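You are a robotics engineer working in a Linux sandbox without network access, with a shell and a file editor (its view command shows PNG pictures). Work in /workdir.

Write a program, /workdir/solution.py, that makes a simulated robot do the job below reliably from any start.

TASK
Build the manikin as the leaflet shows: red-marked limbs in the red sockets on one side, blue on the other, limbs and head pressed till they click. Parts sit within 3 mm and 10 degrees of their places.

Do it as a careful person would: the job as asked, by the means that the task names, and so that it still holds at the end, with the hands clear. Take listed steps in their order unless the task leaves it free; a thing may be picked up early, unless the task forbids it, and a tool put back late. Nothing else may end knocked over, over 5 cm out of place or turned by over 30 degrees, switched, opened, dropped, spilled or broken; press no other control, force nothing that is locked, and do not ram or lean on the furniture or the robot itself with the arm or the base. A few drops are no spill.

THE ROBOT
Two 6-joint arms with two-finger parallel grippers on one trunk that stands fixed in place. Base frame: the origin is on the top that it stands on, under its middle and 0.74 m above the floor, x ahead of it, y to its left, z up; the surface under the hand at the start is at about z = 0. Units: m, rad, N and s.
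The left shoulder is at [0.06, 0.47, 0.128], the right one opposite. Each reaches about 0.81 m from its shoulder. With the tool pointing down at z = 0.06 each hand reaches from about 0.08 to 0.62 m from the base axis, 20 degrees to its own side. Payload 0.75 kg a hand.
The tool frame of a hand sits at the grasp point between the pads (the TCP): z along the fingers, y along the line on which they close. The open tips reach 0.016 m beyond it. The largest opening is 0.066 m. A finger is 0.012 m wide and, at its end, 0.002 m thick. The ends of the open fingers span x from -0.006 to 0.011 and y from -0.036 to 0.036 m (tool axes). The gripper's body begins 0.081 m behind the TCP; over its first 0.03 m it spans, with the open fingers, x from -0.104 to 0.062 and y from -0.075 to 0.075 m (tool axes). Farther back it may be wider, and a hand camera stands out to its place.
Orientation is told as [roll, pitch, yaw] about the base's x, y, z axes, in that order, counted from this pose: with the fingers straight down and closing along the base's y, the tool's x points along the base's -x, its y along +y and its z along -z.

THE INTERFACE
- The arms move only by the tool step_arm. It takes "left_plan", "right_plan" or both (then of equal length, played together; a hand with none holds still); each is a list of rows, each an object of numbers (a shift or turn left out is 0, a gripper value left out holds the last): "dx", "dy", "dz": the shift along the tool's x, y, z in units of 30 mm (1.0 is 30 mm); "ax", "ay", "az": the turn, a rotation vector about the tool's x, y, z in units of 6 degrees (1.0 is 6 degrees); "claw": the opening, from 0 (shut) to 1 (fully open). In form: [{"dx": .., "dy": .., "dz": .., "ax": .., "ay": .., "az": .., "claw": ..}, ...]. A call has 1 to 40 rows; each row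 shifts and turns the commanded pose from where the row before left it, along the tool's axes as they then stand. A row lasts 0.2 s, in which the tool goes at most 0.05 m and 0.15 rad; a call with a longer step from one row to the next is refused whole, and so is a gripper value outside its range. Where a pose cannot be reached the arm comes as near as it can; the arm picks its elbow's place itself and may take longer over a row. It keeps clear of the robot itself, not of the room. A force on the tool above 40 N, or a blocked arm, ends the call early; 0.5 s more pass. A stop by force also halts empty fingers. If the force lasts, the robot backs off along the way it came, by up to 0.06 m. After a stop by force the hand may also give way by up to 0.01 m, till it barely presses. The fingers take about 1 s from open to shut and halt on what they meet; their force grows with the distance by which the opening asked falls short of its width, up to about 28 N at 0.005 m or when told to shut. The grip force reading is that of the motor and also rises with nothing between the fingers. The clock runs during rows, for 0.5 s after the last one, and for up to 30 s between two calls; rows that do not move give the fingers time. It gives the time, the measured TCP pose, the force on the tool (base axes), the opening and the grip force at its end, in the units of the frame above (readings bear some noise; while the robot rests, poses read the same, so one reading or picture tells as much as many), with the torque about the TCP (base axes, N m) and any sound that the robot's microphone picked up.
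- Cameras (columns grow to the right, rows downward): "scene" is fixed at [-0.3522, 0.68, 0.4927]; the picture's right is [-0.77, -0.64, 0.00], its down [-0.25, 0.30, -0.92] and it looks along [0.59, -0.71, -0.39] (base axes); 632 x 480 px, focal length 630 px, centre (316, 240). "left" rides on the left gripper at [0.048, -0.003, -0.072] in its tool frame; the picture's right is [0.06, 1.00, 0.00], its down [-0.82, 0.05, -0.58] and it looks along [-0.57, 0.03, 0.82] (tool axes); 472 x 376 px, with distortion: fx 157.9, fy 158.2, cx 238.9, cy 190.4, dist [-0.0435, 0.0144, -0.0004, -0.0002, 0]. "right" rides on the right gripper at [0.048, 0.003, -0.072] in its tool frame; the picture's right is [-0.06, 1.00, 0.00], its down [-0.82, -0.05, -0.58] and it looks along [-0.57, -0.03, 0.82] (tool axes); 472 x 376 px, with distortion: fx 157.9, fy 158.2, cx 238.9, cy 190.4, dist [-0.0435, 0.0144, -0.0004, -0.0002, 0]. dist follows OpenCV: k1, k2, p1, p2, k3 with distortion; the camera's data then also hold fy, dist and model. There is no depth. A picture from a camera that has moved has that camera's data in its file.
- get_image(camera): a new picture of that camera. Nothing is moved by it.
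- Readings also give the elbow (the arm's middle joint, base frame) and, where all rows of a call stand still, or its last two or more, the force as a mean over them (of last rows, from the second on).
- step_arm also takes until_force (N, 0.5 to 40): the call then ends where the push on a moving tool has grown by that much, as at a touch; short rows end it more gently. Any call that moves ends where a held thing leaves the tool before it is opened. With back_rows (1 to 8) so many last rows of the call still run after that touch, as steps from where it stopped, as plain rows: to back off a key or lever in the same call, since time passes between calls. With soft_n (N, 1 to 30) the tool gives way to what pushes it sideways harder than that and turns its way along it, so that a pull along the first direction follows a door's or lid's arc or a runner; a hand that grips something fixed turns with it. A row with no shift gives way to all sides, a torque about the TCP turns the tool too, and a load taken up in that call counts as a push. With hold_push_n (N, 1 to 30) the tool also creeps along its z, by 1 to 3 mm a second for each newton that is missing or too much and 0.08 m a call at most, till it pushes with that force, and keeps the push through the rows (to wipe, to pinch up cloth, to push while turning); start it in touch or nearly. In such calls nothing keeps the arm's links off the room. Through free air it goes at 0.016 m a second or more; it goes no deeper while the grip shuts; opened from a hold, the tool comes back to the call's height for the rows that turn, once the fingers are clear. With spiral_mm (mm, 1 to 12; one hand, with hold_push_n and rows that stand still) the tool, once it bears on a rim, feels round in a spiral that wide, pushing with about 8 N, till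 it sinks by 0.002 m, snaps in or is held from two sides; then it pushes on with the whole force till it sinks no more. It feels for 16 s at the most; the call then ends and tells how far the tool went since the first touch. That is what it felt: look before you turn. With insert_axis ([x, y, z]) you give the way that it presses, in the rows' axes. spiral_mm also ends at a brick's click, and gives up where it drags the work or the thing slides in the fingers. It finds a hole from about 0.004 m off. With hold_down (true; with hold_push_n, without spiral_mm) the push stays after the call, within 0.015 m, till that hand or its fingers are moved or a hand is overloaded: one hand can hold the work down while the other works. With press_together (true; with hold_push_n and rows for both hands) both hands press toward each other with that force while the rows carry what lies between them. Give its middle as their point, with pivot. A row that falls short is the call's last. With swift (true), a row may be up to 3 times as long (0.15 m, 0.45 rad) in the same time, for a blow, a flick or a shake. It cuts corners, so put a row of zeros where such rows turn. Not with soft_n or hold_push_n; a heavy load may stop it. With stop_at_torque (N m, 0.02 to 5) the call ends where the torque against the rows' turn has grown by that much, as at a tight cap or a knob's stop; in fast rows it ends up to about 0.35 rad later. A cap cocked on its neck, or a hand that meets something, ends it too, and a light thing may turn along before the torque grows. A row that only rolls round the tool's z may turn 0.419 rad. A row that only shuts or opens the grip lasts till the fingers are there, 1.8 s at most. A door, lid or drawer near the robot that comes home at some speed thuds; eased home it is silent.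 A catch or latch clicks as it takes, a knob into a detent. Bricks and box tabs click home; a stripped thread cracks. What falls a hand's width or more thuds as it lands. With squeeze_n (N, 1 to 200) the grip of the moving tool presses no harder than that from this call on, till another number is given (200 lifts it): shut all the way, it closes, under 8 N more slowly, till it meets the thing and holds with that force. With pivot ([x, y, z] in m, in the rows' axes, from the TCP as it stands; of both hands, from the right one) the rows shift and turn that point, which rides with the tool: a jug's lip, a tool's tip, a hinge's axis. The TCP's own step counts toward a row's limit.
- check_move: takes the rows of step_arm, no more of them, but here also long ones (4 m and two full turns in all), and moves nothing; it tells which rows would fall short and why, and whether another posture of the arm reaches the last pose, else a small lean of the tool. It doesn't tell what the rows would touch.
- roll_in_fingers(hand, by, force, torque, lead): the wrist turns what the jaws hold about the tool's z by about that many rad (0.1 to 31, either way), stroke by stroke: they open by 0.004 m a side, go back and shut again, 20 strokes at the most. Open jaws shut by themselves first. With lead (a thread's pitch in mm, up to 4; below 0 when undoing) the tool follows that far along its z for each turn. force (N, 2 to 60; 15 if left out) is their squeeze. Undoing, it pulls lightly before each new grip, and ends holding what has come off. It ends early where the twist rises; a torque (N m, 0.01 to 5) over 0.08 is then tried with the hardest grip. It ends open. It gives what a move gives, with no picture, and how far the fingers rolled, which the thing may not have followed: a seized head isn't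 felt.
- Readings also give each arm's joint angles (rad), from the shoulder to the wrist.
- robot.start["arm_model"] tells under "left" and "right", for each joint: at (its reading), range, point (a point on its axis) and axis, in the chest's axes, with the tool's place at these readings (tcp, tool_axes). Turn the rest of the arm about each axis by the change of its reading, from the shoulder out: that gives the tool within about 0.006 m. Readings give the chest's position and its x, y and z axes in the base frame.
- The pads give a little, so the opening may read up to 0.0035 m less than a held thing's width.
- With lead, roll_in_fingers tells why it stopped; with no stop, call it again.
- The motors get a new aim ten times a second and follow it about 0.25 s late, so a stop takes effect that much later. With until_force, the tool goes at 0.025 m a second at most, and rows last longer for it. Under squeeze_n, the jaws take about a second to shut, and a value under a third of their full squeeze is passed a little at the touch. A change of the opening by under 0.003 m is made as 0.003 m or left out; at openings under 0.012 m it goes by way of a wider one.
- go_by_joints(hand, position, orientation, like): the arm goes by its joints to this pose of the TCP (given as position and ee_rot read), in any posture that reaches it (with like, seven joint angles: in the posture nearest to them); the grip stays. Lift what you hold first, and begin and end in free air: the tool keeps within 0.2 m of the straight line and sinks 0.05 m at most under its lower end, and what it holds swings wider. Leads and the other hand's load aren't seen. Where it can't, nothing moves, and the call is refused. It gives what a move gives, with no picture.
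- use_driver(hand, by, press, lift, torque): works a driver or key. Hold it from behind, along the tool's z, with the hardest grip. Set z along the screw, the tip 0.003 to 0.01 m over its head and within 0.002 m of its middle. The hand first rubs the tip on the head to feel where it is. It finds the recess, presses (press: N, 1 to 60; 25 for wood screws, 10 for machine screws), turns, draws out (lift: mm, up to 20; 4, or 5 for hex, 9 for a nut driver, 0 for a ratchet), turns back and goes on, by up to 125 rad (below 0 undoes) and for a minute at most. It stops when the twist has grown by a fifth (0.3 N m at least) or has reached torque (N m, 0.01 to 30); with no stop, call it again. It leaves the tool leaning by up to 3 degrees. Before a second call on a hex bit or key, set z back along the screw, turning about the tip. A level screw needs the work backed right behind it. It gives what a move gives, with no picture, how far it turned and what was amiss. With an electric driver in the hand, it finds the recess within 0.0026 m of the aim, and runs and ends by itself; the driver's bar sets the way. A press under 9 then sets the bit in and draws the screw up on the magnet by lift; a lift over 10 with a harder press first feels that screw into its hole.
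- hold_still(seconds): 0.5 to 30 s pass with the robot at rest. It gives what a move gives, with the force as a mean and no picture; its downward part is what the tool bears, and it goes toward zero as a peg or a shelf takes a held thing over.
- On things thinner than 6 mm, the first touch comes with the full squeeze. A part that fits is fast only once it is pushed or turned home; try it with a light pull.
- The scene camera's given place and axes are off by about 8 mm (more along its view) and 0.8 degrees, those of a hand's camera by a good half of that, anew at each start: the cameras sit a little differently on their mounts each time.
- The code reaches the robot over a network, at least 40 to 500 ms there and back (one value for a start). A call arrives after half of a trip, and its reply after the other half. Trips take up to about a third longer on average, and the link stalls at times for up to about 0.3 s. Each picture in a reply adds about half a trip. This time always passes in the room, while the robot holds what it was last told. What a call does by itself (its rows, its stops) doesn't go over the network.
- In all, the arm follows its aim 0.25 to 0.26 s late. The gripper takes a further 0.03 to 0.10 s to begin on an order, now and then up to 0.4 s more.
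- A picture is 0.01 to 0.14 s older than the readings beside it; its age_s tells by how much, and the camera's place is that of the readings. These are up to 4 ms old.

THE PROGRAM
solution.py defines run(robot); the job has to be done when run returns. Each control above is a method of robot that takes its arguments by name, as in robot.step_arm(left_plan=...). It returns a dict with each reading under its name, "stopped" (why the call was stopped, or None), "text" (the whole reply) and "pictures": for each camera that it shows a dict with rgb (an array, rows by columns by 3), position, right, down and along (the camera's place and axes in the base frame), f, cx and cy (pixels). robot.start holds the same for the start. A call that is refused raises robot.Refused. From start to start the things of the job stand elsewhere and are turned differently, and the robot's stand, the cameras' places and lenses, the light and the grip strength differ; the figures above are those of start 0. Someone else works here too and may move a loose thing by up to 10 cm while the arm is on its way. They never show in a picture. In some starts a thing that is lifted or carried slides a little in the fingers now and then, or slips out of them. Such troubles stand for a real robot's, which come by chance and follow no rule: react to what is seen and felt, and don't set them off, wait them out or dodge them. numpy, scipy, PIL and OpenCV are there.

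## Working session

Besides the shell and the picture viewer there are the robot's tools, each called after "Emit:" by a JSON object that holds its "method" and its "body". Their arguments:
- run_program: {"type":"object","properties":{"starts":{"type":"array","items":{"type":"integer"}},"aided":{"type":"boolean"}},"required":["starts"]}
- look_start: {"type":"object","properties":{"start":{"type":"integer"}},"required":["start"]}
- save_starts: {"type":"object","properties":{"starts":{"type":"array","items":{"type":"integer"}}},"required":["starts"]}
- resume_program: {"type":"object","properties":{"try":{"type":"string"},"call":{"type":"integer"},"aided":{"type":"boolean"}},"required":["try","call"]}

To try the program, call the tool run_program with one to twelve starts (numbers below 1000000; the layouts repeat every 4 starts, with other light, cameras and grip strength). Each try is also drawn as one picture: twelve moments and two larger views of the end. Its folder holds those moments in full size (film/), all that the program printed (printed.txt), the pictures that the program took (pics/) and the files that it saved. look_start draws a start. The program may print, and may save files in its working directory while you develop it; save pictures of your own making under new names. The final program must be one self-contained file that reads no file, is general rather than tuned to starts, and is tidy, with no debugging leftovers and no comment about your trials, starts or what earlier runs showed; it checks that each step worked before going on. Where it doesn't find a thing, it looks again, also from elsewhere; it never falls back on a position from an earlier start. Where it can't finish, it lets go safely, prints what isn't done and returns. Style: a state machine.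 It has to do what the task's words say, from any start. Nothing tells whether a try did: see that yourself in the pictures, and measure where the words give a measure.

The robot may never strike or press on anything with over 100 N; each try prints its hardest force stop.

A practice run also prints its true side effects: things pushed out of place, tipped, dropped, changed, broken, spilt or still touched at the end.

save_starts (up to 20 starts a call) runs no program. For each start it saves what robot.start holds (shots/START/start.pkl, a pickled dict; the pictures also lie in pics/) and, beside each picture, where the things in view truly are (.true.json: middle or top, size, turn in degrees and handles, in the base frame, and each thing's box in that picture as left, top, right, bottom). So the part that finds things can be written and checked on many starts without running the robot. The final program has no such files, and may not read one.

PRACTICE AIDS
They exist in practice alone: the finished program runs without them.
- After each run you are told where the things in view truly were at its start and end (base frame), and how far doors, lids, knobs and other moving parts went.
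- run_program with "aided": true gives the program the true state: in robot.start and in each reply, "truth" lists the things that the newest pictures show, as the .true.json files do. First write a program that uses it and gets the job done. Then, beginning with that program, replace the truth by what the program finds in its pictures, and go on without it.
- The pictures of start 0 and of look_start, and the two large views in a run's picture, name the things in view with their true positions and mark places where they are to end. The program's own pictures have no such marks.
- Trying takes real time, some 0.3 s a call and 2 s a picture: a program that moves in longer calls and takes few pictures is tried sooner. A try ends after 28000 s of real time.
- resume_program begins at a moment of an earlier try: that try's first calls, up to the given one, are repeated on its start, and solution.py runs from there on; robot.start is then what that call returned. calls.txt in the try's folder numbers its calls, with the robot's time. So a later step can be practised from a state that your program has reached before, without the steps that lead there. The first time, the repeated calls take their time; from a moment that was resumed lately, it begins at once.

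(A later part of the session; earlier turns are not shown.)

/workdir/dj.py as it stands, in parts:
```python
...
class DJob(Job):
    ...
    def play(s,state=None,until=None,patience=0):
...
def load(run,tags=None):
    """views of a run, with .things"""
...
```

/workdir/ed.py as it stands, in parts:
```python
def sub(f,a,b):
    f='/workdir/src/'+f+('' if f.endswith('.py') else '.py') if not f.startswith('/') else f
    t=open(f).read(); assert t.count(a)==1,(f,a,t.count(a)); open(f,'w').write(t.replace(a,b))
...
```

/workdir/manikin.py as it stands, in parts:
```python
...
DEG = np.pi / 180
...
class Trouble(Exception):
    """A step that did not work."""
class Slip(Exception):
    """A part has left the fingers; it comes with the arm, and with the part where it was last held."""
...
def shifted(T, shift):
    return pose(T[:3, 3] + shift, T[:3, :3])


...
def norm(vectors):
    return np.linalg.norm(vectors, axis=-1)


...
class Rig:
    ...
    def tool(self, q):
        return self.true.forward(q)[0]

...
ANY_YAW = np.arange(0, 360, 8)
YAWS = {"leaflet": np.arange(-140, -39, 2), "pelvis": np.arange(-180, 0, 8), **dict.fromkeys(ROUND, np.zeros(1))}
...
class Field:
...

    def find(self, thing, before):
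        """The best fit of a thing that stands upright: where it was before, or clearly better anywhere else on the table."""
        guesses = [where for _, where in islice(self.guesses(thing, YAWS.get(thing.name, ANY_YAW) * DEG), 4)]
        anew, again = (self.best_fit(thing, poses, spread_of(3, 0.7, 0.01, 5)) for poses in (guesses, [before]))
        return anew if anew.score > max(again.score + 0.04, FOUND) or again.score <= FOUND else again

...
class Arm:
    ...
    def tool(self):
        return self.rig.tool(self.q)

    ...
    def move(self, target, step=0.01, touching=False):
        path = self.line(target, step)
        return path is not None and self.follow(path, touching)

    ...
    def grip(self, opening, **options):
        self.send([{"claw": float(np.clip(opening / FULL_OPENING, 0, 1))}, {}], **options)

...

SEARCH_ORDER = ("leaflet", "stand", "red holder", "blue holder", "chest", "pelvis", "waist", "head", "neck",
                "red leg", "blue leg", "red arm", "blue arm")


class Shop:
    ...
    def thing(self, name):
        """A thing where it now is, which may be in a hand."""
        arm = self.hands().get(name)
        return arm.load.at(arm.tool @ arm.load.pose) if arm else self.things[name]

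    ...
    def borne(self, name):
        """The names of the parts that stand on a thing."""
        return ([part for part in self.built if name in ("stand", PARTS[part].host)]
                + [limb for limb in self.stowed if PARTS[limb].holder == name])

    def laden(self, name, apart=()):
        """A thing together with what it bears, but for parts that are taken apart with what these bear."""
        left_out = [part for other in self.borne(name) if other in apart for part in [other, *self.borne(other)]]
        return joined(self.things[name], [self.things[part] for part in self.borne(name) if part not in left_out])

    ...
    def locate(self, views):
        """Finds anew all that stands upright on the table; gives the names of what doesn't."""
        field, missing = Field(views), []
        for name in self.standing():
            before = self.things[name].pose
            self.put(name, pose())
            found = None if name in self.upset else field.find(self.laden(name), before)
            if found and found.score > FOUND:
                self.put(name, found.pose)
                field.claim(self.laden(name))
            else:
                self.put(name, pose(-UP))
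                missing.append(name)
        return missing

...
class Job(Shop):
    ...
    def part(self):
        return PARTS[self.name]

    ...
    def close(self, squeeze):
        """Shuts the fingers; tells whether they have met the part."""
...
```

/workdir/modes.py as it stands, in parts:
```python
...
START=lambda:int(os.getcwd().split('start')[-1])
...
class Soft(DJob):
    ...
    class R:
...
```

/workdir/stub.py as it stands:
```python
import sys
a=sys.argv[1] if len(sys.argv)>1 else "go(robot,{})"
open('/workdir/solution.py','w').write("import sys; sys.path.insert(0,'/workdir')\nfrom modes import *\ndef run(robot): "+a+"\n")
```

```bash
cd /workdir && grep -v "^      #" runs/046_start83/out.txt | cut -c1-190 | head -150; grep "^      #" runs/046_start83/out.txt | cut -c1-200 | head -30
```

```text
holder [0.31 0.22 0.01] -57.328993820161756
#0 free red arm t1212 real0 w2.0 
TROUBLE #1 free red arm the red arm has slipped out of the fingers
  truth {'name': 'raised manikin arm', 'centre': [0.254, 0.272, 0.15], 'size': [0.074, 0.02, 0.119], 'yaw': -62.0, 'tilt': 2, 'foot_top_z': [0.089, 0.211]}
Trouble: the red arm has slipped out of the fingers
#4 survey red arm t1213 real4 w37.3 
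    move #5 l [0.4 0.7 -4.7 1.  0.3 0.1] F [0.5 0.5 -5.5] w37.3 
   found leaflet vs truth [-2.9 -4.5 -0.2] yaw 0 tilt 0.0/0
   found stand vs truth [-4.3 -2.  0.6] yaw -1 tilt 0.0/0
   found red holder vs truth [-29.1 -410.1  1. ] yaw 126 tilt 0.0/0
   found blue holder vs truth [-6.7 0.2 0.1] yaw -0 tilt 0.0/0
   found red arm vs truth [-283.6 -272.8 -1105.4] yaw 62 tilt 0.0/2
#83 seek red arm t1375 real137 w66.0 
   fallen red arm False 24 [224.1 248.9 14.4] vs truth [ 7.3  14.3 -126. ] yaw -106 tilt 51.5/2
!!MOVED #87 red arm [0.254, 0.272, 0.15] -62.0 2 -> [0.222, 0.241, 0.151] -47.0 2
!!MOVED #87 red holder [0.286, 0.209, 0.053] -62.0 0 -> [0.271, 0.192, 0.053] -49.0 1
!!MOVED #90 red arm [0.222, 0.241, 0.151] -47.0 2 -> [0.225, 0.245, 0.15] -49.0 2
   fallen red arm False 27 [269.7 284.  2.2] vs truth [79.3  0.5 -127.7] yaw 158 tilt 39.3/2
TROUBLE #96 seek red arm not found: red arm
  truth {'name': 'raised manikin arm', 'centre': [0.224, 0.247, 0.15], 'size': [0.074, 0.02, 0.119], 'yaw': -52.0, 'tilt': 2, 'foot_top_z': [0.089, 0.211]}
Trouble: not found: red arm
#99 survey red arm t1452 real255 w66.0 
!!MOVED #100 red holder [0.272, 0.193, 0.053] -49.0 0 -> [0.267, 0.192, 0.053] -52.0 0
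   found leaflet vs truth [-2.5 -4.  0.6] yaw -0 tilt 0.0/0
   found stand vs truth [-4.4 -1.8 1.2] yaw -1 tilt 0.0/0
   found red holder vs truth [-10.1 -393.4  1.7] yaw 116 tilt 0.0/0
   found blue holder vs truth [-6.6 -0.5 0.5] yaw -0 tilt 0.0/0
   found red arm vs truth [-253.6 -247.8 -1105.4] yaw 52 tilt 0.0/2
#173 seek red arm t1614 real373 w66.0 
   fallen red arm False 24 [326.8 160.7 14.2] vs truth [77.1 -131.1 -121.7] yaw 83 tilt 46.0/2
   fallen red arm False 28 [313.  74.3 254.2] vs truth [65.7 -170.6 152.4] yaw 43 tilt 7.7/2
TROUBLE #190 seek red arm not found: red arm
  truth {'name': 'raised manikin arm', 'centre': [0.224, 0.247, 0.15], 'size': [0.074, 0.02, 0.119], 'yaw': -52.0, 'tilt': 2, 'foot_top_z': [0.089, 0.211]}
Trouble: not found: red arm
#193 survey red arm t1702 real497 w66.0 
   found leaflet vs truth [-3. -3.9 0.4] yaw 0 tilt 0.0/0
   found stand vs truth [-4.3 -2.  1.2] yaw -1 tilt 0.0/0
   found red holder vs truth [-10.3 -393.4  2.3] yaw 116 tilt 0.0/0
   found blue holder vs truth [-7.5 0.1 0.8] yaw -0 tilt 0.0/0
   found red arm vs truth [-253.6 -247.8 -1105.4] yaw 52 tilt 0.0/2
#264 seek red arm t1859 real616 w66.0 
   fallen red arm False 23 [193.9 221.9 15.7] vs truth [12.1  4.4 -119.5] yaw -78 tilt 42.1/2
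!!MOVED #265 red arm [0.224, 0.247, 0.15] -52.0 2 -> [0.208, 0.235, 0.153] -52.0 7
!!MOVED #265 red holder [0.267, 0.192, 0.053] -52.0 0 -> [0.261, 0.187, 0.056] -52.0 8
!!MOVED #268 red arm [0.208, 0.235, 0.153] -52.0 7 -> [0.186, 0.203, 0.152] -52.0 21
!!MOVED #268 red holder [0.261, 0.187, 0.056] -52.0 8 -> [0.256, 0.17, 0.06] -51.0 19
!!MOVED #271 red arm [0.185, 0.203, 0.152] -51.0 21 -> [0.228, 0.238, 0.15] -51.0 2
!!MOVED #272 red holder [0.256, 0.17, 0.06] -51.0 19 -> [0.271, 0.182, 0.053] -51.0 0
!!MOVED #276 red arm [0.228, 0.238, 0.15] -51.0 2 -> [0.223, 0.237, 0.15] -50.0 2
   fallen red arm False 27 [284.8 61.4 252.1] vs truth [59.2 -153.8 151. ] yaw -41 tilt 9.9/2
TROUBLE #280 seek red arm not found: red arm
  truth {'name': 'raised manikin arm', 'centre': [0.223, 0.237, 0.15], 'size': [0.074, 0.02, 0.119], 'yaw': -50.0, 'tilt': 2, 'foot_top_z': [0.089, 0.211]}
Trouble: not found: red arm
#283 survey red arm t1937 real735 w66.0 
   found leaflet vs truth [-2.9 -3.9 0.3] yaw -0 tilt 0.0/0
   found stand vs truth [-4.6 -1.8 1.2] yaw -1 tilt 0.0/0
   found red holder vs truth [-11. -383.5  2.5] yaw 114 tilt 0.0/0
   found blue holder vs truth [-6.7 -0.4 1.5] yaw -0 tilt 0.0/0
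   found red arm vs truth [-252.6 -237.8 -1105.4] yaw 50 tilt 0.0/2
#357 seek red arm t2097 real843 w66.0 
   fallen red arm False 24 [192.9 210.3  6.5] vs truth [ 9.6  2.4 -122.2] yaw -80 tilt 34.8/2
!!MOVED #358 red arm [0.223, 0.237, 0.15] -50.0 2 -> [0.22, 0.24, 0.15] -50.0 4
!!MOVED #361 red arm [0.219, 0.24, 0.15] -50.0 4 -> [0.181, 0.194, 0.151] -50.0 22
!!MOVED #361 red holder [0.267, 0.184, 0.055] -50.0 2 -> [0.253, 0.163, 0.06] -49.0 20
!!MOVED #364 red arm [0.181, 0.194, 0.151] -50.0 22 -> [0.221, 0.227, 0.15] -49.0 2
!!MOVED #365 red holder [0.253, 0.163, 0.06] -49.0 20 -> [0.267, 0.174, 0.053] -49.0 0
   fallen red arm False 28 [283.2 59.6 255.4] vs truth [71.4 -134.2 145.6] yaw -56 tilt 8.0/2
TROUBLE #373 seek red arm not found: red arm
  truth {'name': 'raised manikin arm', 'centre': [0.221, 0.228, 0.15], 'size': [0.074, 0.02, 0.119], 'yaw': -48.0, 'tilt': 2, 'foot_top_z': [0.089, 0.211]}
Trouble: not found: red arm
#376 survey red arm t2175 real952 w66.0 
   found leaflet vs truth [-3.2 -4.3 0.4] yaw 0 tilt 0.0/0
   found stand vs truth [-4.3 -2.  1.5] yaw -1 tilt 0.0/0
   found red holder vs truth [-11.4 -376.6  2.5] yaw 113 tilt 0.0/0
   found blue holder vs truth [-6.9 -0.3 1.9] yaw -0 tilt 0.0/0
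   found red arm vs truth [-250.6 -228.8 -1105.4] yaw 48 tilt 0.0/2
#450 seek red arm t2336 real1063 w66.0 
   fallen red arm False 24 [193.1 202.  13.8] vs truth [13.5  4.1 -120.4] yaw -78 tilt 41.9/2
!!MOVED #451 red arm [0.221, 0.228, 0.15] -48.0 2 -> [0.201, 0.21, 0.153] -48.0 10
!!MOVED #451 red holder [0.268, 0.175, 0.053] -48.0 0 -> [0.261, 0.169, 0.057] -48.0 10
!!MOVED #452 red arm [0.201, 0.21, 0.153] -48.0 10 -> [0.191, 0.201, 0.153] -49.0 15
!!MOVED #452 red holder [0.261, 0.169, 0.057] -48.0 10 -> [0.257, 0.165, 0.059] -48.0 15
!!MOVED #454 red arm [0.191, 0.201, 0.153] -49.0 15 -> [0.196, 0.2, 0.154] -39.0 8
!!MOVED #454 red holder [0.257, 0.165, 0.059] -48.0 15 -> [0.257, 0.166, 0.056] -41.0 8
!!MOVED #457 red arm [0.196, 0.2, 0.154] -39.0 8 -> [0.195, 0.205, 0.15] -34.0 3
!!MOVED #459 red holder [0.257, 0.166, 0.056] -41.0 8 -> [0.253, 0.165, 0.054] -34.0 1
TROUBLE #461 seek red arm the right arm has met something
  truth {'name': 'raised manikin arm', 'centre': [0.193, 0.202, 0.15], 'size': [0.074, 0.02, 0.119], 'yaw': -34.0, 'tilt': 3, 'foot_top_z': [0.089, 0.212]}
END ['red leg', 'blue leg', 'pelvis', 'waist', 'chest', 'neck', 'head', 'blue arm'] []
      #372 t2168 r  F [0.4, 3.1, 0.2] w 0.066 right hand out of reach, approached as far as the arm can: row 22 (row 22: the arm would meet the robot's body; short by 0.011 m and 0.017 rad)
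      #461 t2399 r  F [2.6, 8.1, 1.5] w 0.066 stopped in row 3 (right hand): the force on the tool passed its limit at 40 N (the readings are from after the stop)*
```

View /workdir/runs/046_start83/film.png

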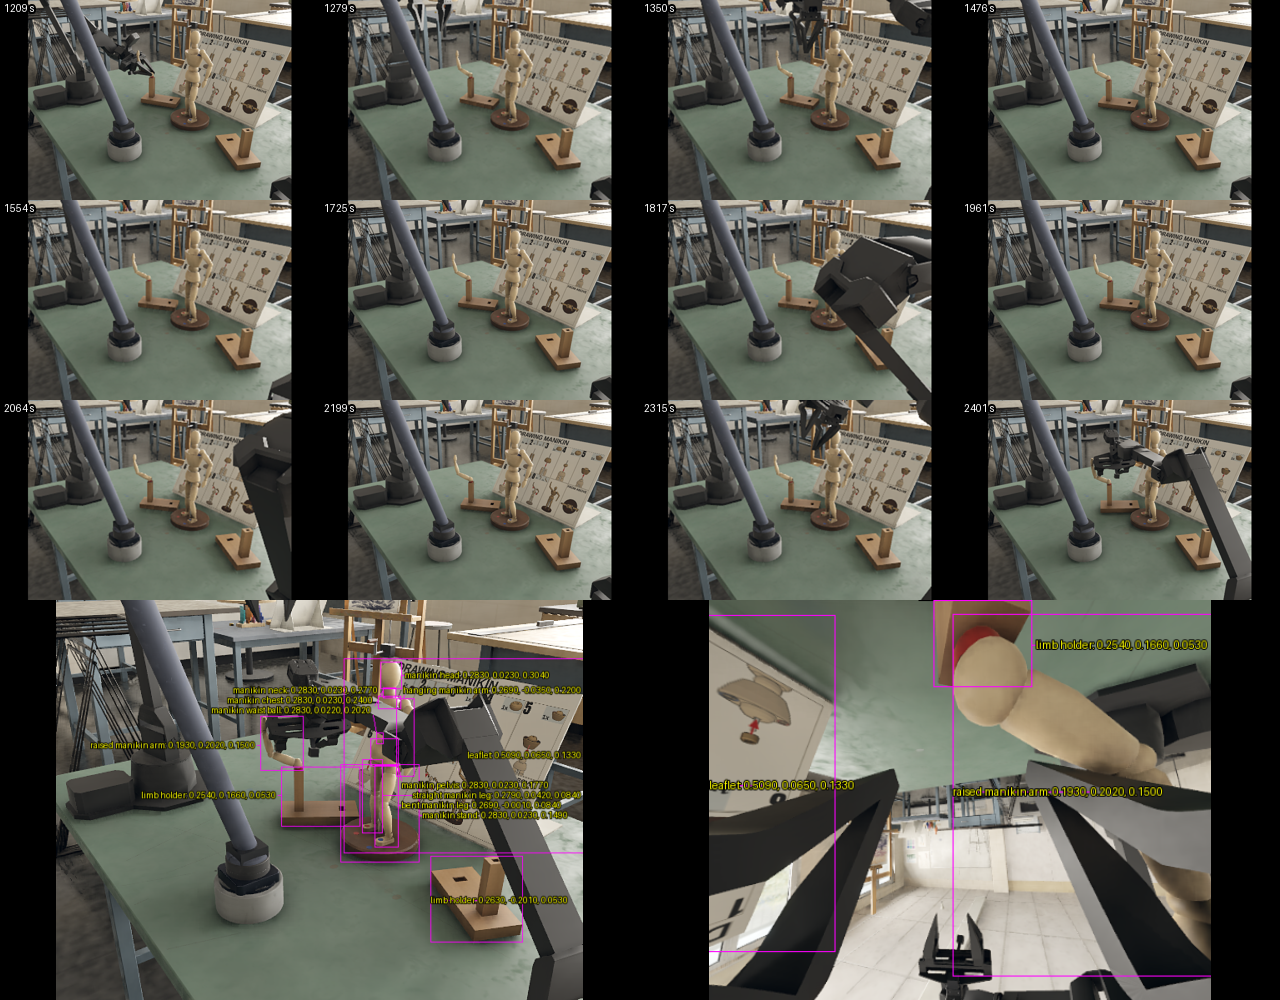

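```bash
cd /workdir && export OMP_NUM_THREADS=1 && python - <<'E'
from ed import *
sub('27_find','''    def find(self, thing, before):
        """The best fit of a thing that stands upright: where it was before, or clearly better anywhere else on the table."""
        guesses = [where for _, where in islice(self.guesses(thing, YAWS.get(thing.name, ANY_YAW) * DEG), 4)]
''','''    def find(self, thing, before, twins=()):
        """The best fit of a thing that stands upright: where it was before, or clearly better anywhere but at its twins."""
        guesses = (where for _, where in self.guesses(thing, YAWS.get(thing.name, ANY_YAW) * DEG))
        guesses = islice((where for where in guesses if all(norm((where - twin.pose)[:3, 3]) > 0.1 for twin in twins)), 4)
''')
sub('50_shop','''            found = None if name in self.upset else field.find(self.laden(name), before)
''','''            twins = [self.things[other] for other in HOLDERS if other != name] if name in HOLDERS and not self.borne(name) else []
            found = None if name in self.upset else field.find(self.laden(name), before, twins)
''')
sub('50_shop','''SEARCH_ORDER = ("leaflet", "stand", "red holder", "blue holder", "chest", "pelvis", "waist", "head", "neck",
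                "red leg", "blue leg", "red arm", "blue arm")
''','''HOLDERS = ("red holder", "blue holder")     # when empty, they look alike
SEARCH_ORDER = ("leaflet", "stand", *HOLDERS, "chest", "pelvis", "waist", "head", "neck", "red leg", "blue leg", "red arm", "blue arm")
''')
E
python build.py; sed -n 1,96p src/17_models.py | cut -c1-175
```

```text
# ---------------------------------------------------------------- the shapes of the job, in millimetres
# A part's frame has x towards the manikin's blue side, y towards its back and z up.

def solids(*pieces):
    return [Solid(np.asarray(vertices) / 1000, material) for vertices, material in pieces]


def patch(x, y, z, half_x, half_y):
    return block([(z - 0.1, half_x, half_y), (z + 0.1, half_x, half_y)], (x, y, 0))


def disc(x, y, z, *radii):
    return loft([(z - 0.1, *radii), (z + 0.1, *radii)], (x, y, 0), 18)


def cuboid(x, y, z):
    return [(a, b, c) for a in x for b in y for c in z]


def peg(half_x, half_y, length):
    return block([(0, half_x, half_y), (1 - length, half_x, half_y), (-length, half_x - 1, half_y - 1)])


def foot():
    turns = np.linspace(0, np.pi / 2, 4)
    return [(side * (8.5 - radius + (radius - inset) * np.cos(a)), y + way * (radius - inset) * np.sin(a), z)
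            for y, way, radius in ((-13.2, -1, 6.8), (8.4, 1, 5.6)) for side in (-1, 1) for a in turns
            for z, inset in ((0, 1.2), (1.2, 0), (7.5, 0), (8.7, 1.2))]


def leg_shape(ankle, knee, hip, colour):
    return solids((peg(5.1, 9, 12), "wood"), (foot(), "wood"),
                  (ball(ankle, 6.6), "wood"), (ball(knee, 8.5), "wood"), (ball(hip, 10.9), "wood"),
                  (barrel(ankle, knee, [(0.06, 6), (0.35, 8.5), (0.68, 10.1), (0.92, 8.5)]), "wood"),
                  (barrel(knee, hip, [(0.08, 8.6), (0.35, 10.9), (0.68, 12.7), (0.88, 10.8)]), "wood"),
                  (disc(0, -11.1, 8.8, 4.4), colour))


def arm_shape(shoulder, elbow, wrist, tip, colour):
    return solids((peg(3.3, 3.9, 14.5), "peg"), (loft([(0, 6.9), (4.8, 6.9)], sides=18), colour),
                  (ball(shoulder, 9.5), "wood"), (ball(elbow, 6.4), "wood"), (ball(wrist, 5), "wood"),
                  (barrel(shoulder, elbow, [(0.15, 7.1), (0.38, 8.1), (0.65, 7.3), (0.93, 5.9)]), "wood"),
                  (barrel(elbow, wrist, [(0.07, 5.9), (0.3, 7.3), (0.62, 6.4), (0.94, 4.6)]), "wood"),
                  (barrel(wrist, tip, [(0.1, 4.1), (0.45, 6.9), (1, 3.2)]), "wood"))


def holder_shape(post):
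    return solids((block([(0, 75, 35), (20, 75, 35)]), "holder"),
                  (block([(20, 8.8, 11.9), (105, 8.8, 11.9)], (post, 0, 0)), "holder"))


JOINTS = {"red leg": np.array([(0, 5.9, 14.6), (0.4, 2.9, 72.1), (0.7, 3.5, 127.9)]),
          "blue leg": np.array([(-0.1, 6.2, 15.3), (-4.3, -6.4, 74.5), (-15.7, 12.9, 128.4)]),
          "red arm": np.array([(-2, -0.8, 9.8), (-50.3, -0.3, 30.8), (-60.9, 0.1, 76.7), (-58.6, -0.4, 103.5)]),
          "blue arm": np.array([(8.5, -1.7, 9.6), (52.7, 1.1, -17), (48.9, -10.1, -63.5), (46.2, -17.3, -88.8)])}
SHAPES = {
    "stand": solids((loft([(0, 69.9), (16.5, 69.9), (19.5, 66.9)], sides=48), "base"),
                    (loft([(19.5, 3.2), (154, 3.2)], sides=12), "metal"),
                    (loft([(154, 5.7), (160, 5.7)], sides=18), "metal"),
                    (block([(160, 2.5, 2.5), (295, 2.5, 2.5), (297, 1.2, 1.2)]), "metal"),
                    (patch(-19.4, -4.5, 19.5, 4.8, 8.8), "hole"), (patch(34.1, -12.6, 19.5, 4.8, 8.8), "hole"),
                    (disc(-18.8, -37.7, 19.5, 5), "red"), (disc(33.8, -45.9, 19.5, 5), "blue")),
    "leaflet": solids((cuboid((-210, 210), (-97, 97), [0]) + cuboid((-210, 210), (50, 60), [265]), "paper")),
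    "red holder": holder_shape(-40),
    "blue holder": holder_shape(40),
    "red leg": leg_shape(*JOINTS["red leg"], "red"),
    "blue leg": leg_shape(*JOINTS["blue leg"], "blue"),
    "pelvis": solids((loft([(0, 28.1, 18), (4.5, 32.3, 20.2), (17.6, 31, 19.4), (32, 23.8, 14.8)]), "wood"),
                     (patch(0, 0, 32, 2.5, 2.5), "hole")),
    "waist": solids((loft([(0, 12.8), (4.7, 16.6), (9, 17.3), (13.3, 16.6), (18, 12.8)]), "wood"),
                    (disc(0, 0, 18, 3.3), "hole")),
    "chest": solids((loft([(0, 24.5, 12.2), (16, 33.8, 17.2), (30.5, 40.1, 20.6), (43, 43.4, 21.5)]), "wood"),
                    (loft([(43, 20.8, 20.7), (50, 21, 19.6), (55, 18.1, 16.7), (58, 9.1, 9.8)]), "wood"),
                    (disc(-33.1, 0, 43, 8.8, 11), "red"), (disc(33.1, 0, 43, 8.8, 11), "blue"), (patch(0, 0, 58, 2.5, 2.5), "hole"),
                    (patch(-33.1, 0, 43, 3.3, 4.4), "hole"), (patch(33.1, 0, 43, 3.3, 4.4), "hole")),
    "neck": solids((loft([(0, 8.3), (2.7, 9.9), (12.3, 10.1), (15, 8.8)]), "wood"), (disc(0, 0, 15, 3.3), "hole")),
    "head": solids((loft([(0, 9.6), (4, 12.5), (9, 14.4), (15, 15.7), (22, 16.2), (28, 15.3), (33, 13.4), (37.3, 9.5), (40, 2.6)]),
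                    "wood")),
    "red arm": arm_shape(*JOINTS["red arm"], "red"),
    "blue arm": arm_shape(*JOINTS["blue arm"], "blue"),
}

# The hand in its tool frame; a finger as it stands when shut, on the side of +y.
FINGER = solids((cuboid((-0.5, 10), (0.5, 2.5), [16]) + cuboid((-20, 21), (5.5, 22), [-41]), "robot"),
                (cuboid((-20, 21), (5.5, 22), [-41]) + cuboid((-27, 32), (7, 25), (-52, -62))
                 + cuboid((-20, 23), (7, 25), [-81]), "robot"))
PALM = solids((cuboid((-22, 26), (-75, 75), (-105, -80)), "robot"),
              (cuboid((-38, 31), (-28, 28), (-165, -90)), "robot"),
              (cuboid((-106, -38), (-22, 22), (-140, -84)), "robot"))
HAND_CAMERA = solids((cuboid((26, 62), (-12, 12), (-92, -68)), "robot"))
TRUNK = solids((loft([(0, 48), (55, 48), (110, 38)]), "robot"),
               (barrel((0, 0, 80), (-260, 0, 700), [(0, 24), (1, 24)]), "robot"))
```

```bash
cd /workdir && cat >> modes.py <<'E'
class Slips(DJob):
    """the fingers lose the part at a chosen stage, and shut again beside it"""
    def plan(s,todo):
        s.todo=dict(todo); s.R.limit=5000; return s
    def due(s,stage):
        if s.todo.get(s.name)!=stage: return False
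        del s.todo[s.name]; print('FORCED',stage,s.name); return True
    def lose(s,arm,way):
        load,arm.load=arm.load,None; arm.grip(s.held.width+.006); arm.move(shifted(arm.tool,way),.005); arm.load=load
        if not s.part.holder or 'arm' in s.name: arm.grip(0,squeeze_n=4)
        arm.load=None; raise Slip(arm,load.at(arm.tool@load.pose))
    def take(s):
        if not s.due('take'): return super().take()
        if s.close(4): s.lose(s.arm,UP*(.02 if s.part.holder else .035))
        raise Trouble('not met')
    def press(s):
        if not s.due('press'): return super().press()
        s.lose(s.arm,UP*.02 if 'arm' in s.name else UP*0 if s.part.holder else -s.arm.tool[:3,2]*.03)
def slips(robot,table): Slips(robot).plan(table[START()]).play(patience=9)
E
cat solution.py
```

```text
import sys; sys.path.insert(0,'/workdir')
from modes import *
def run(robot): slip83(robot)
```

Emit:
{"method": "resume_program", "body": {"try": "042_start83", "call": 684, "aided": true}}

```text
start 83: the program ran to its end; ended at 1803 s after 235 calls; force stops 0; side effects: none; picture: runs/047_start83/film.png
truly, at the start (base frame, m): manikin stand middle [0.282, 0.024, 0.149], turned -93.0 degrees; manikin pelvis middle [0.166, -0.008, 0.016], turned -77.0 degrees; manikin waist ball middle [0.108, 0.078, 0.009], turned -115.0 degrees; manikin chest middle [0.154, 0.269, 0.029], turned -79.0 degrees; manikin neck middle [0.164, -0.104, 0.008], turned -115.0 degrees; straight manikin leg middle [0.316, 0.171, 0.084], turned -56.0 degrees; bent manikin leg middle [0.287, -0.147, 0.084], turned -114.0 degrees; raised manikin arm middle [0.254, 0.268, 0.15], turned -56.0 degrees; hanging manikin arm middle [0.231, -0.256, 0.07], turned -114.0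 degrees; manikin head middle [0.152, -0.272, 0.02], turned -74.0 degrees; leaflet middle [0.509, 0.065, 0.133], turned -87.0 degrees; limb holder middle [0.262, -0.198, 0.053], turned -114.0 degrees; limb holder middle [0.293, 0.209, 0.053], turned -56.0 degrees
truly, at the end (base frame, m): manikin stand middle [0.283, 0.023, 0.149], turned -97.0 degrees; manikin pelvis middle [0.283, 0.023, 0.177], turned -95.0 degrees; manikin waist ball middle [0.283, 0.022, 0.202], turned -35.0 degrees; manikin chest middle [0.283, 0.023, 0.24], turned -97.0 degrees; manikin neck middle [0.283, 0.023, 0.277], turned -140.0 degrees; straight manikin leg middle [0.279, 0.043, 0.084], turned -98.0 degrees; bent manikin leg middle [0.269, -0.001, 0.084], turned -98.0 degrees; raised manikin arm middle [0.291, 0.084, 0.3], turned -97.0 degrees; hanging manikin arm middle [0.27, -0.036, 0.22], turned -97.0 degrees; manikin head middle [0.283, 0.023, 0.304], turned 31.0 degrees; ink pad middle [0.065, -0.72, 0.147], turned -90.0 degrees; limb holder middle [0.286, 0.209, 0.053], turned -62.0 degrees; limb holder middle [0.263, -0.201, 0.053], turned -115.0 degrees
```

```bash
cd /workdir && cat solution.py && grep -v "^      #" runs/047_start83/out.txt | grep -v "^    \(settle\|lean\|move\)" | cut -c1-170 | head -60; tail -22 modes.py
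```

```text
import sys; sys.path.insert(0,'/workdir')
from modes import *
def run(robot): slip83(robot)
holder [0.31 0.22 0.01] -57.328993820161756
#0 free red arm t1212 real0 w2.0 
TROUBLE #1 free red arm the red arm has slipped out of the fingers
  truth {'name': 'raised manikin arm', 'centre': [0.254, 0.272, 0.15], 'size': [0.074, 0.02, 0.119], 'yaw': -62.0, 'tilt': 2, 'foot_top_z': [0.089, 0.211]}
Trouble: the red arm has slipped out of the fingers
#4 survey red arm t1213 real3 w37.3 
   found leaflet vs truth [-4.1 -4.7 -0.8] yaw 0 tilt 0.0/0
   found stand vs truth [-4.5 -2.  0.5] yaw -1 tilt 0.0/0
   found red holder vs truth [-3.2 -1.8 0.4] yaw -1 tilt 0.0/0
   found blue holder vs truth [-5.6 -1.2 0.6] yaw -1 tilt 0.0/0
   found red arm vs truth [-283.6 -272.8 -1105.4] yaw 62 tilt 0.0/2
#83 seek red arm t1375 real120 w66.0 
   fallen red arm True 24 [265.6 243.6 107.3] vs truth [-3.4 -1.6 1.2] yaw 1 tilt 1.5/2
   fallen red arm True 26 [266.2 244. 107.8] vs truth [-2.8 -1.4 1.8] yaw 1 tilt 1.6/2
#90 choose red arm t1420 real170 w66.0 
#90 reach red arm t1420 real171 w66.0 left final h-10 t70 m2.3 q[-0.1 -0.4 2.8 -1.5 -1.1 0.8]
   fit red arm 100 0.35/123 [0.2 0.9 -1.2 1.1 0.1 -0.6] vs truth [-2.3 -1.2 1.1] yaw 1 tilt 0.6/2
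   fit red arm 100,102 0.33/248 [-0.2 0.3 -0.2 0.9 -0.2 -0.4] vs truth [-2.4 -1.4 1.2] yaw 0 tilt 0.5/2
#103 take red arm t1461 real199 w36.6 
   rising red arm 0.12
   rising red holder -0.28
   fit red arm 108 0.26/155 [-0.4 -1.8 0.7 -2.3 2.  0.5] vs truth [-2. -0.9 1. ] yaw 2 tilt 2.9/3
   fit red holder 108 0.43/57 [1.2 1.4 0.7 -0. -0.  0.3] vs truth [-2. -0.4 1.2] yaw -0 tilt 0.0/0
#108 carry red arm t1470 real209 w18.2 
#114 align red arm t1484 real222 w18.2 
   fit red arm 116,119,123 0.30/288 [-1. -1.2 0.3 -3.2 0.9 -0.5] vs truth [-5.7 -2.2 0.7] yaw 0 tilt 3.1/4
   fit chest 116,119,123 0.27/314 [-0.6 0.1 0.6 0.2 -0. -0.3] vs truth [-5.1 -2.  1.6] yaw -2 tilt 0.2/1
   fit stand 116,119,123 0.32/169 [-0.5 -0.5 0.4 -0.  0.  0.1] vs truth [-5. -2.5 0.8] yaw -1 tilt 0.0/0
#123 insert red arm t1512 real251 w18.2 off [1.6 -2. 17. -0.9 -3.2 -0.3]
   fit red arm 125,126 0.30/203 [0.2 -0.1 0.1 -0.  0.1 0.1] vs truth [-5.1 -2.5 1.3] yaw 1 tilt 0.5/1
   fit chest 125,126 0.30/154 [0.  0.  0.  0.2 -0.  0.1] vs truth [-5.1 -2.1 1.6] yaw -1 tilt 0.4/1
   fit stand 125,126 0.37/86 [-0.1 -0.1 0. -0. -0.  0. ] vs truth [-5.1 -2.5 0.9] yaw -1 tilt 0.0/0
#133 press red arm t1526 real274 w18.2 off [-0.1 -1.  3.9 0.2 -0.9 -0.3]
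   fit red arm 141,142 0.31/171 [-0.6 -0.8 3.3 -0.9 0.9 0.8] vs truth [-5.3 -1.9 0.6] yaw 1 tilt 1.7/3
   fit chest 141,142 0.34/116 [-0.1 0.3 -0.1 0.3 -0.2 -1. ] vs truth [-5.3 -1.9 1.5] yaw -1 tilt 0.7/1
   fit stand 141,142 0.38/103 [-0.1 0.3 0.3 -0.  0.  0.1] vs truth [-5.2 -2.3 1.2] yaw -1 tilt 0.0/0
#142 release red arm t1536 real305 w18.2 off [0.3 -0.9 1. -0.2 -2.4 1.2]
#144 check red arm t1541 real315 w24.1 
   fit red arm 145,146 0.34/193 [-0.1 -0.1 2. -2.  0.5 -0.5] vs truth [-5.5 -2.2 1.8] yaw 0 tilt 1.3/2
   fit chest 145,146 0.32/116 [0.1 -0.  0.1 -0. -0.2 -1. ] vs truth [-5.3 -1.9 1.6] yaw -1 tilt 0.8/0
   fit stand 145,146 0.37/105 [0.1 0.  0.3 -0.  0.  0.3] vs truth [-5.2 -2.2 1.5] yaw -1 tilt 0.0/0
#146 push red arm t1541 real318 w24.1 
   fit red arm 154 0.34/135 [-0.3 0.2 -0.5 0.1 0.4 -0.3] vs truth [-5.3 -2.1 1.3] yaw -1 tilt 1.4/2
   fit chest 154 0.19/107 [0.2 -0.7 0.2 -1.1 0.4 0.4] vs truth [-4.9 -2.1 1.8] yaw -1 tilt 0.5/0
   fit stand 154 0.27/73 [0.6 -0.1 -0.1 0.  0. -0. ] vs truth [-4.6 -2.3 1.4] yaw -1 tilt 0.0/0
#162 check red arm t1580 real359 w0.0 
   fit red arm 163,164 0.35/137 [-0.2 -0. -1.5 1.6 0.5 -1.2] vs truth [-5.5 -1.5 1.5] yaw -1 tilt 1.3/0
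   fit chest 163,164 0.22/150 [0.2 -0.3 0.1 -1.  0.2 -1. ] vs truth [-4.6 -1.9 1.9] yaw -1 tilt 1.5/0
   fit stand 163,164 0.30/168 [0. -0.  0.2 0.  0. -0.1] vs truth [-4.6 -2.3 1.6] yaw -1 tilt 0.0/0
#164 choose red arm t1580 real361 w0.0 
#164 square red arm t1580 real361 w0.0 
   fit chest 172,175,179,182,187,190,193,196 0.26/605 [-0.8 -0.5 0.6 1.1 0.9 0.8] vs truth [-5. -2.9 2.5] yaw -0 tilt 1.1/0
   fit stand 172,175,179,182,187,190,193,196 0.33/2160 [0.6 0.  0.  0. -0. -0.2] vs truth [-4. -2.3 1.7] yaw -1 tilt 0.0/0
   askew -2.3 beyond 1.6 [([0.283, 0.023], -97.0), ([0.283, 0.023], -100.0), ([0.294, 0.084], -100.0), ([0.267, -0.035], -100.0)]
#196 nudge red arm t1689 real438 w66.0 
#208 square red arm t1713 real455 w65.7 
   fit chest 212,215,218,221,225,228,231,234 0.28/601 [-1.7 -0.6 -0.1 0.  0.6 0.2] vs truth [-5.3 -2.9 2.2] yaw -1 tilt 0.6/0
   fit stand 212,215,218,221,225,228,231,234 0.33/2214 [-0.2 -0.1 -0.1 0. -0.  0.1] vs truth [-4.2 -2.3 1.6] yaw -1 tilt 0.0/0
   askew 0.1 beyond 1.6 [([0.283, 0.023], -97.0), ([0.283, 0.023], -97.0), ([0.291, 0.084], -97.0), ([0.27, -0.036], -97.0)]
#234 finish red arm t1796 real511 w65.7 
    s.lost=s.things['red arm'].at(a.tool@inv(g.tool)); old=shifted(s.lost.pose,-UP*.02); s.things['red arm'].pose=old
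    H=old@inv(STOWED['red arm']); s.things['red holder'].pose=flat_pose(*H[:2,3],0,bearing(H[:3,0])); print('holder',H[:3,3],bearing(H[:3,0])/DEG)
    s.stowed=[]; s.upset={'red arm'}; s.play('free',patience=5)
class Slips(DJob):
    """the fingers lose the part at a chosen stage, and shut again beside it"""
    def plan(s,todo):
        s.todo=dict(todo); s.R.limit=5000; return s
    def due(s,stage):
        if s.todo.get(s.name)!=stage: return False
        del s.todo[s.name]; print('FORCED',stage,s.name); return True
    def lose(s,arm,way):
        load,arm.load=arm.load,None; arm.grip(s.held.width+.006); arm.move(shifted(arm.tool,way),.005); arm.load=load
        if not s.part.holder or 'arm' in s.name: arm.grip(0,squeeze_n=4)
        arm.load=None; raise Slip(arm,load.at(arm.tool@load.pose))
    def take(s):
        if not s.due('take'): return super().take()
        if s.close(4): s.lose(s.arm,UP*(.02 if s.part.holder else .035))
        raise Trouble('not met')
    def press(s):
        if not s.due('press'): return super().press()
        s.lose(s.arm,UP*.02 if 'arm' in s.name else UP*0 if s.part.holder else -s.arm.tool[:3,2]*.03)
def slips(robot,table): Slips(robot).plan(table[START()]).play(patience=9)
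```

```bash
cd /workdir && python stub.py "slips(robot,{40:{'red leg':'take','head':'press'},41:{'blue leg':'take','red arm':'press'},42:{'red leg':'press','blue arm':'take'},43:{'blue leg':'press','red arm':'take'},44:{'pelvis':'press','blue arm':'press'},45:{'waist':'press','head':'take'},46:{'chest':'press','neck':'take'},47:{'neck':'press','red arm':'press'}})" && cat solution.py && cp -r src src_048
```

```text
import sys; sys.path.insert(0,'/workdir')
from modes import *
def run(robot): slips(robot,{40:{'red leg':'take','head':'press'},41:{'blue leg':'take','red arm':'press'},42:{'red leg':'press','blue arm':'take'},43:{'blue leg':'press','red arm':'take'},44:{'pelvis':'press','blue arm':'press'},45:{'waist':'press','head':'take'},46:{'chest':'press','neck':'take'},47:{'neck':'press','red arm':'press'}})
```

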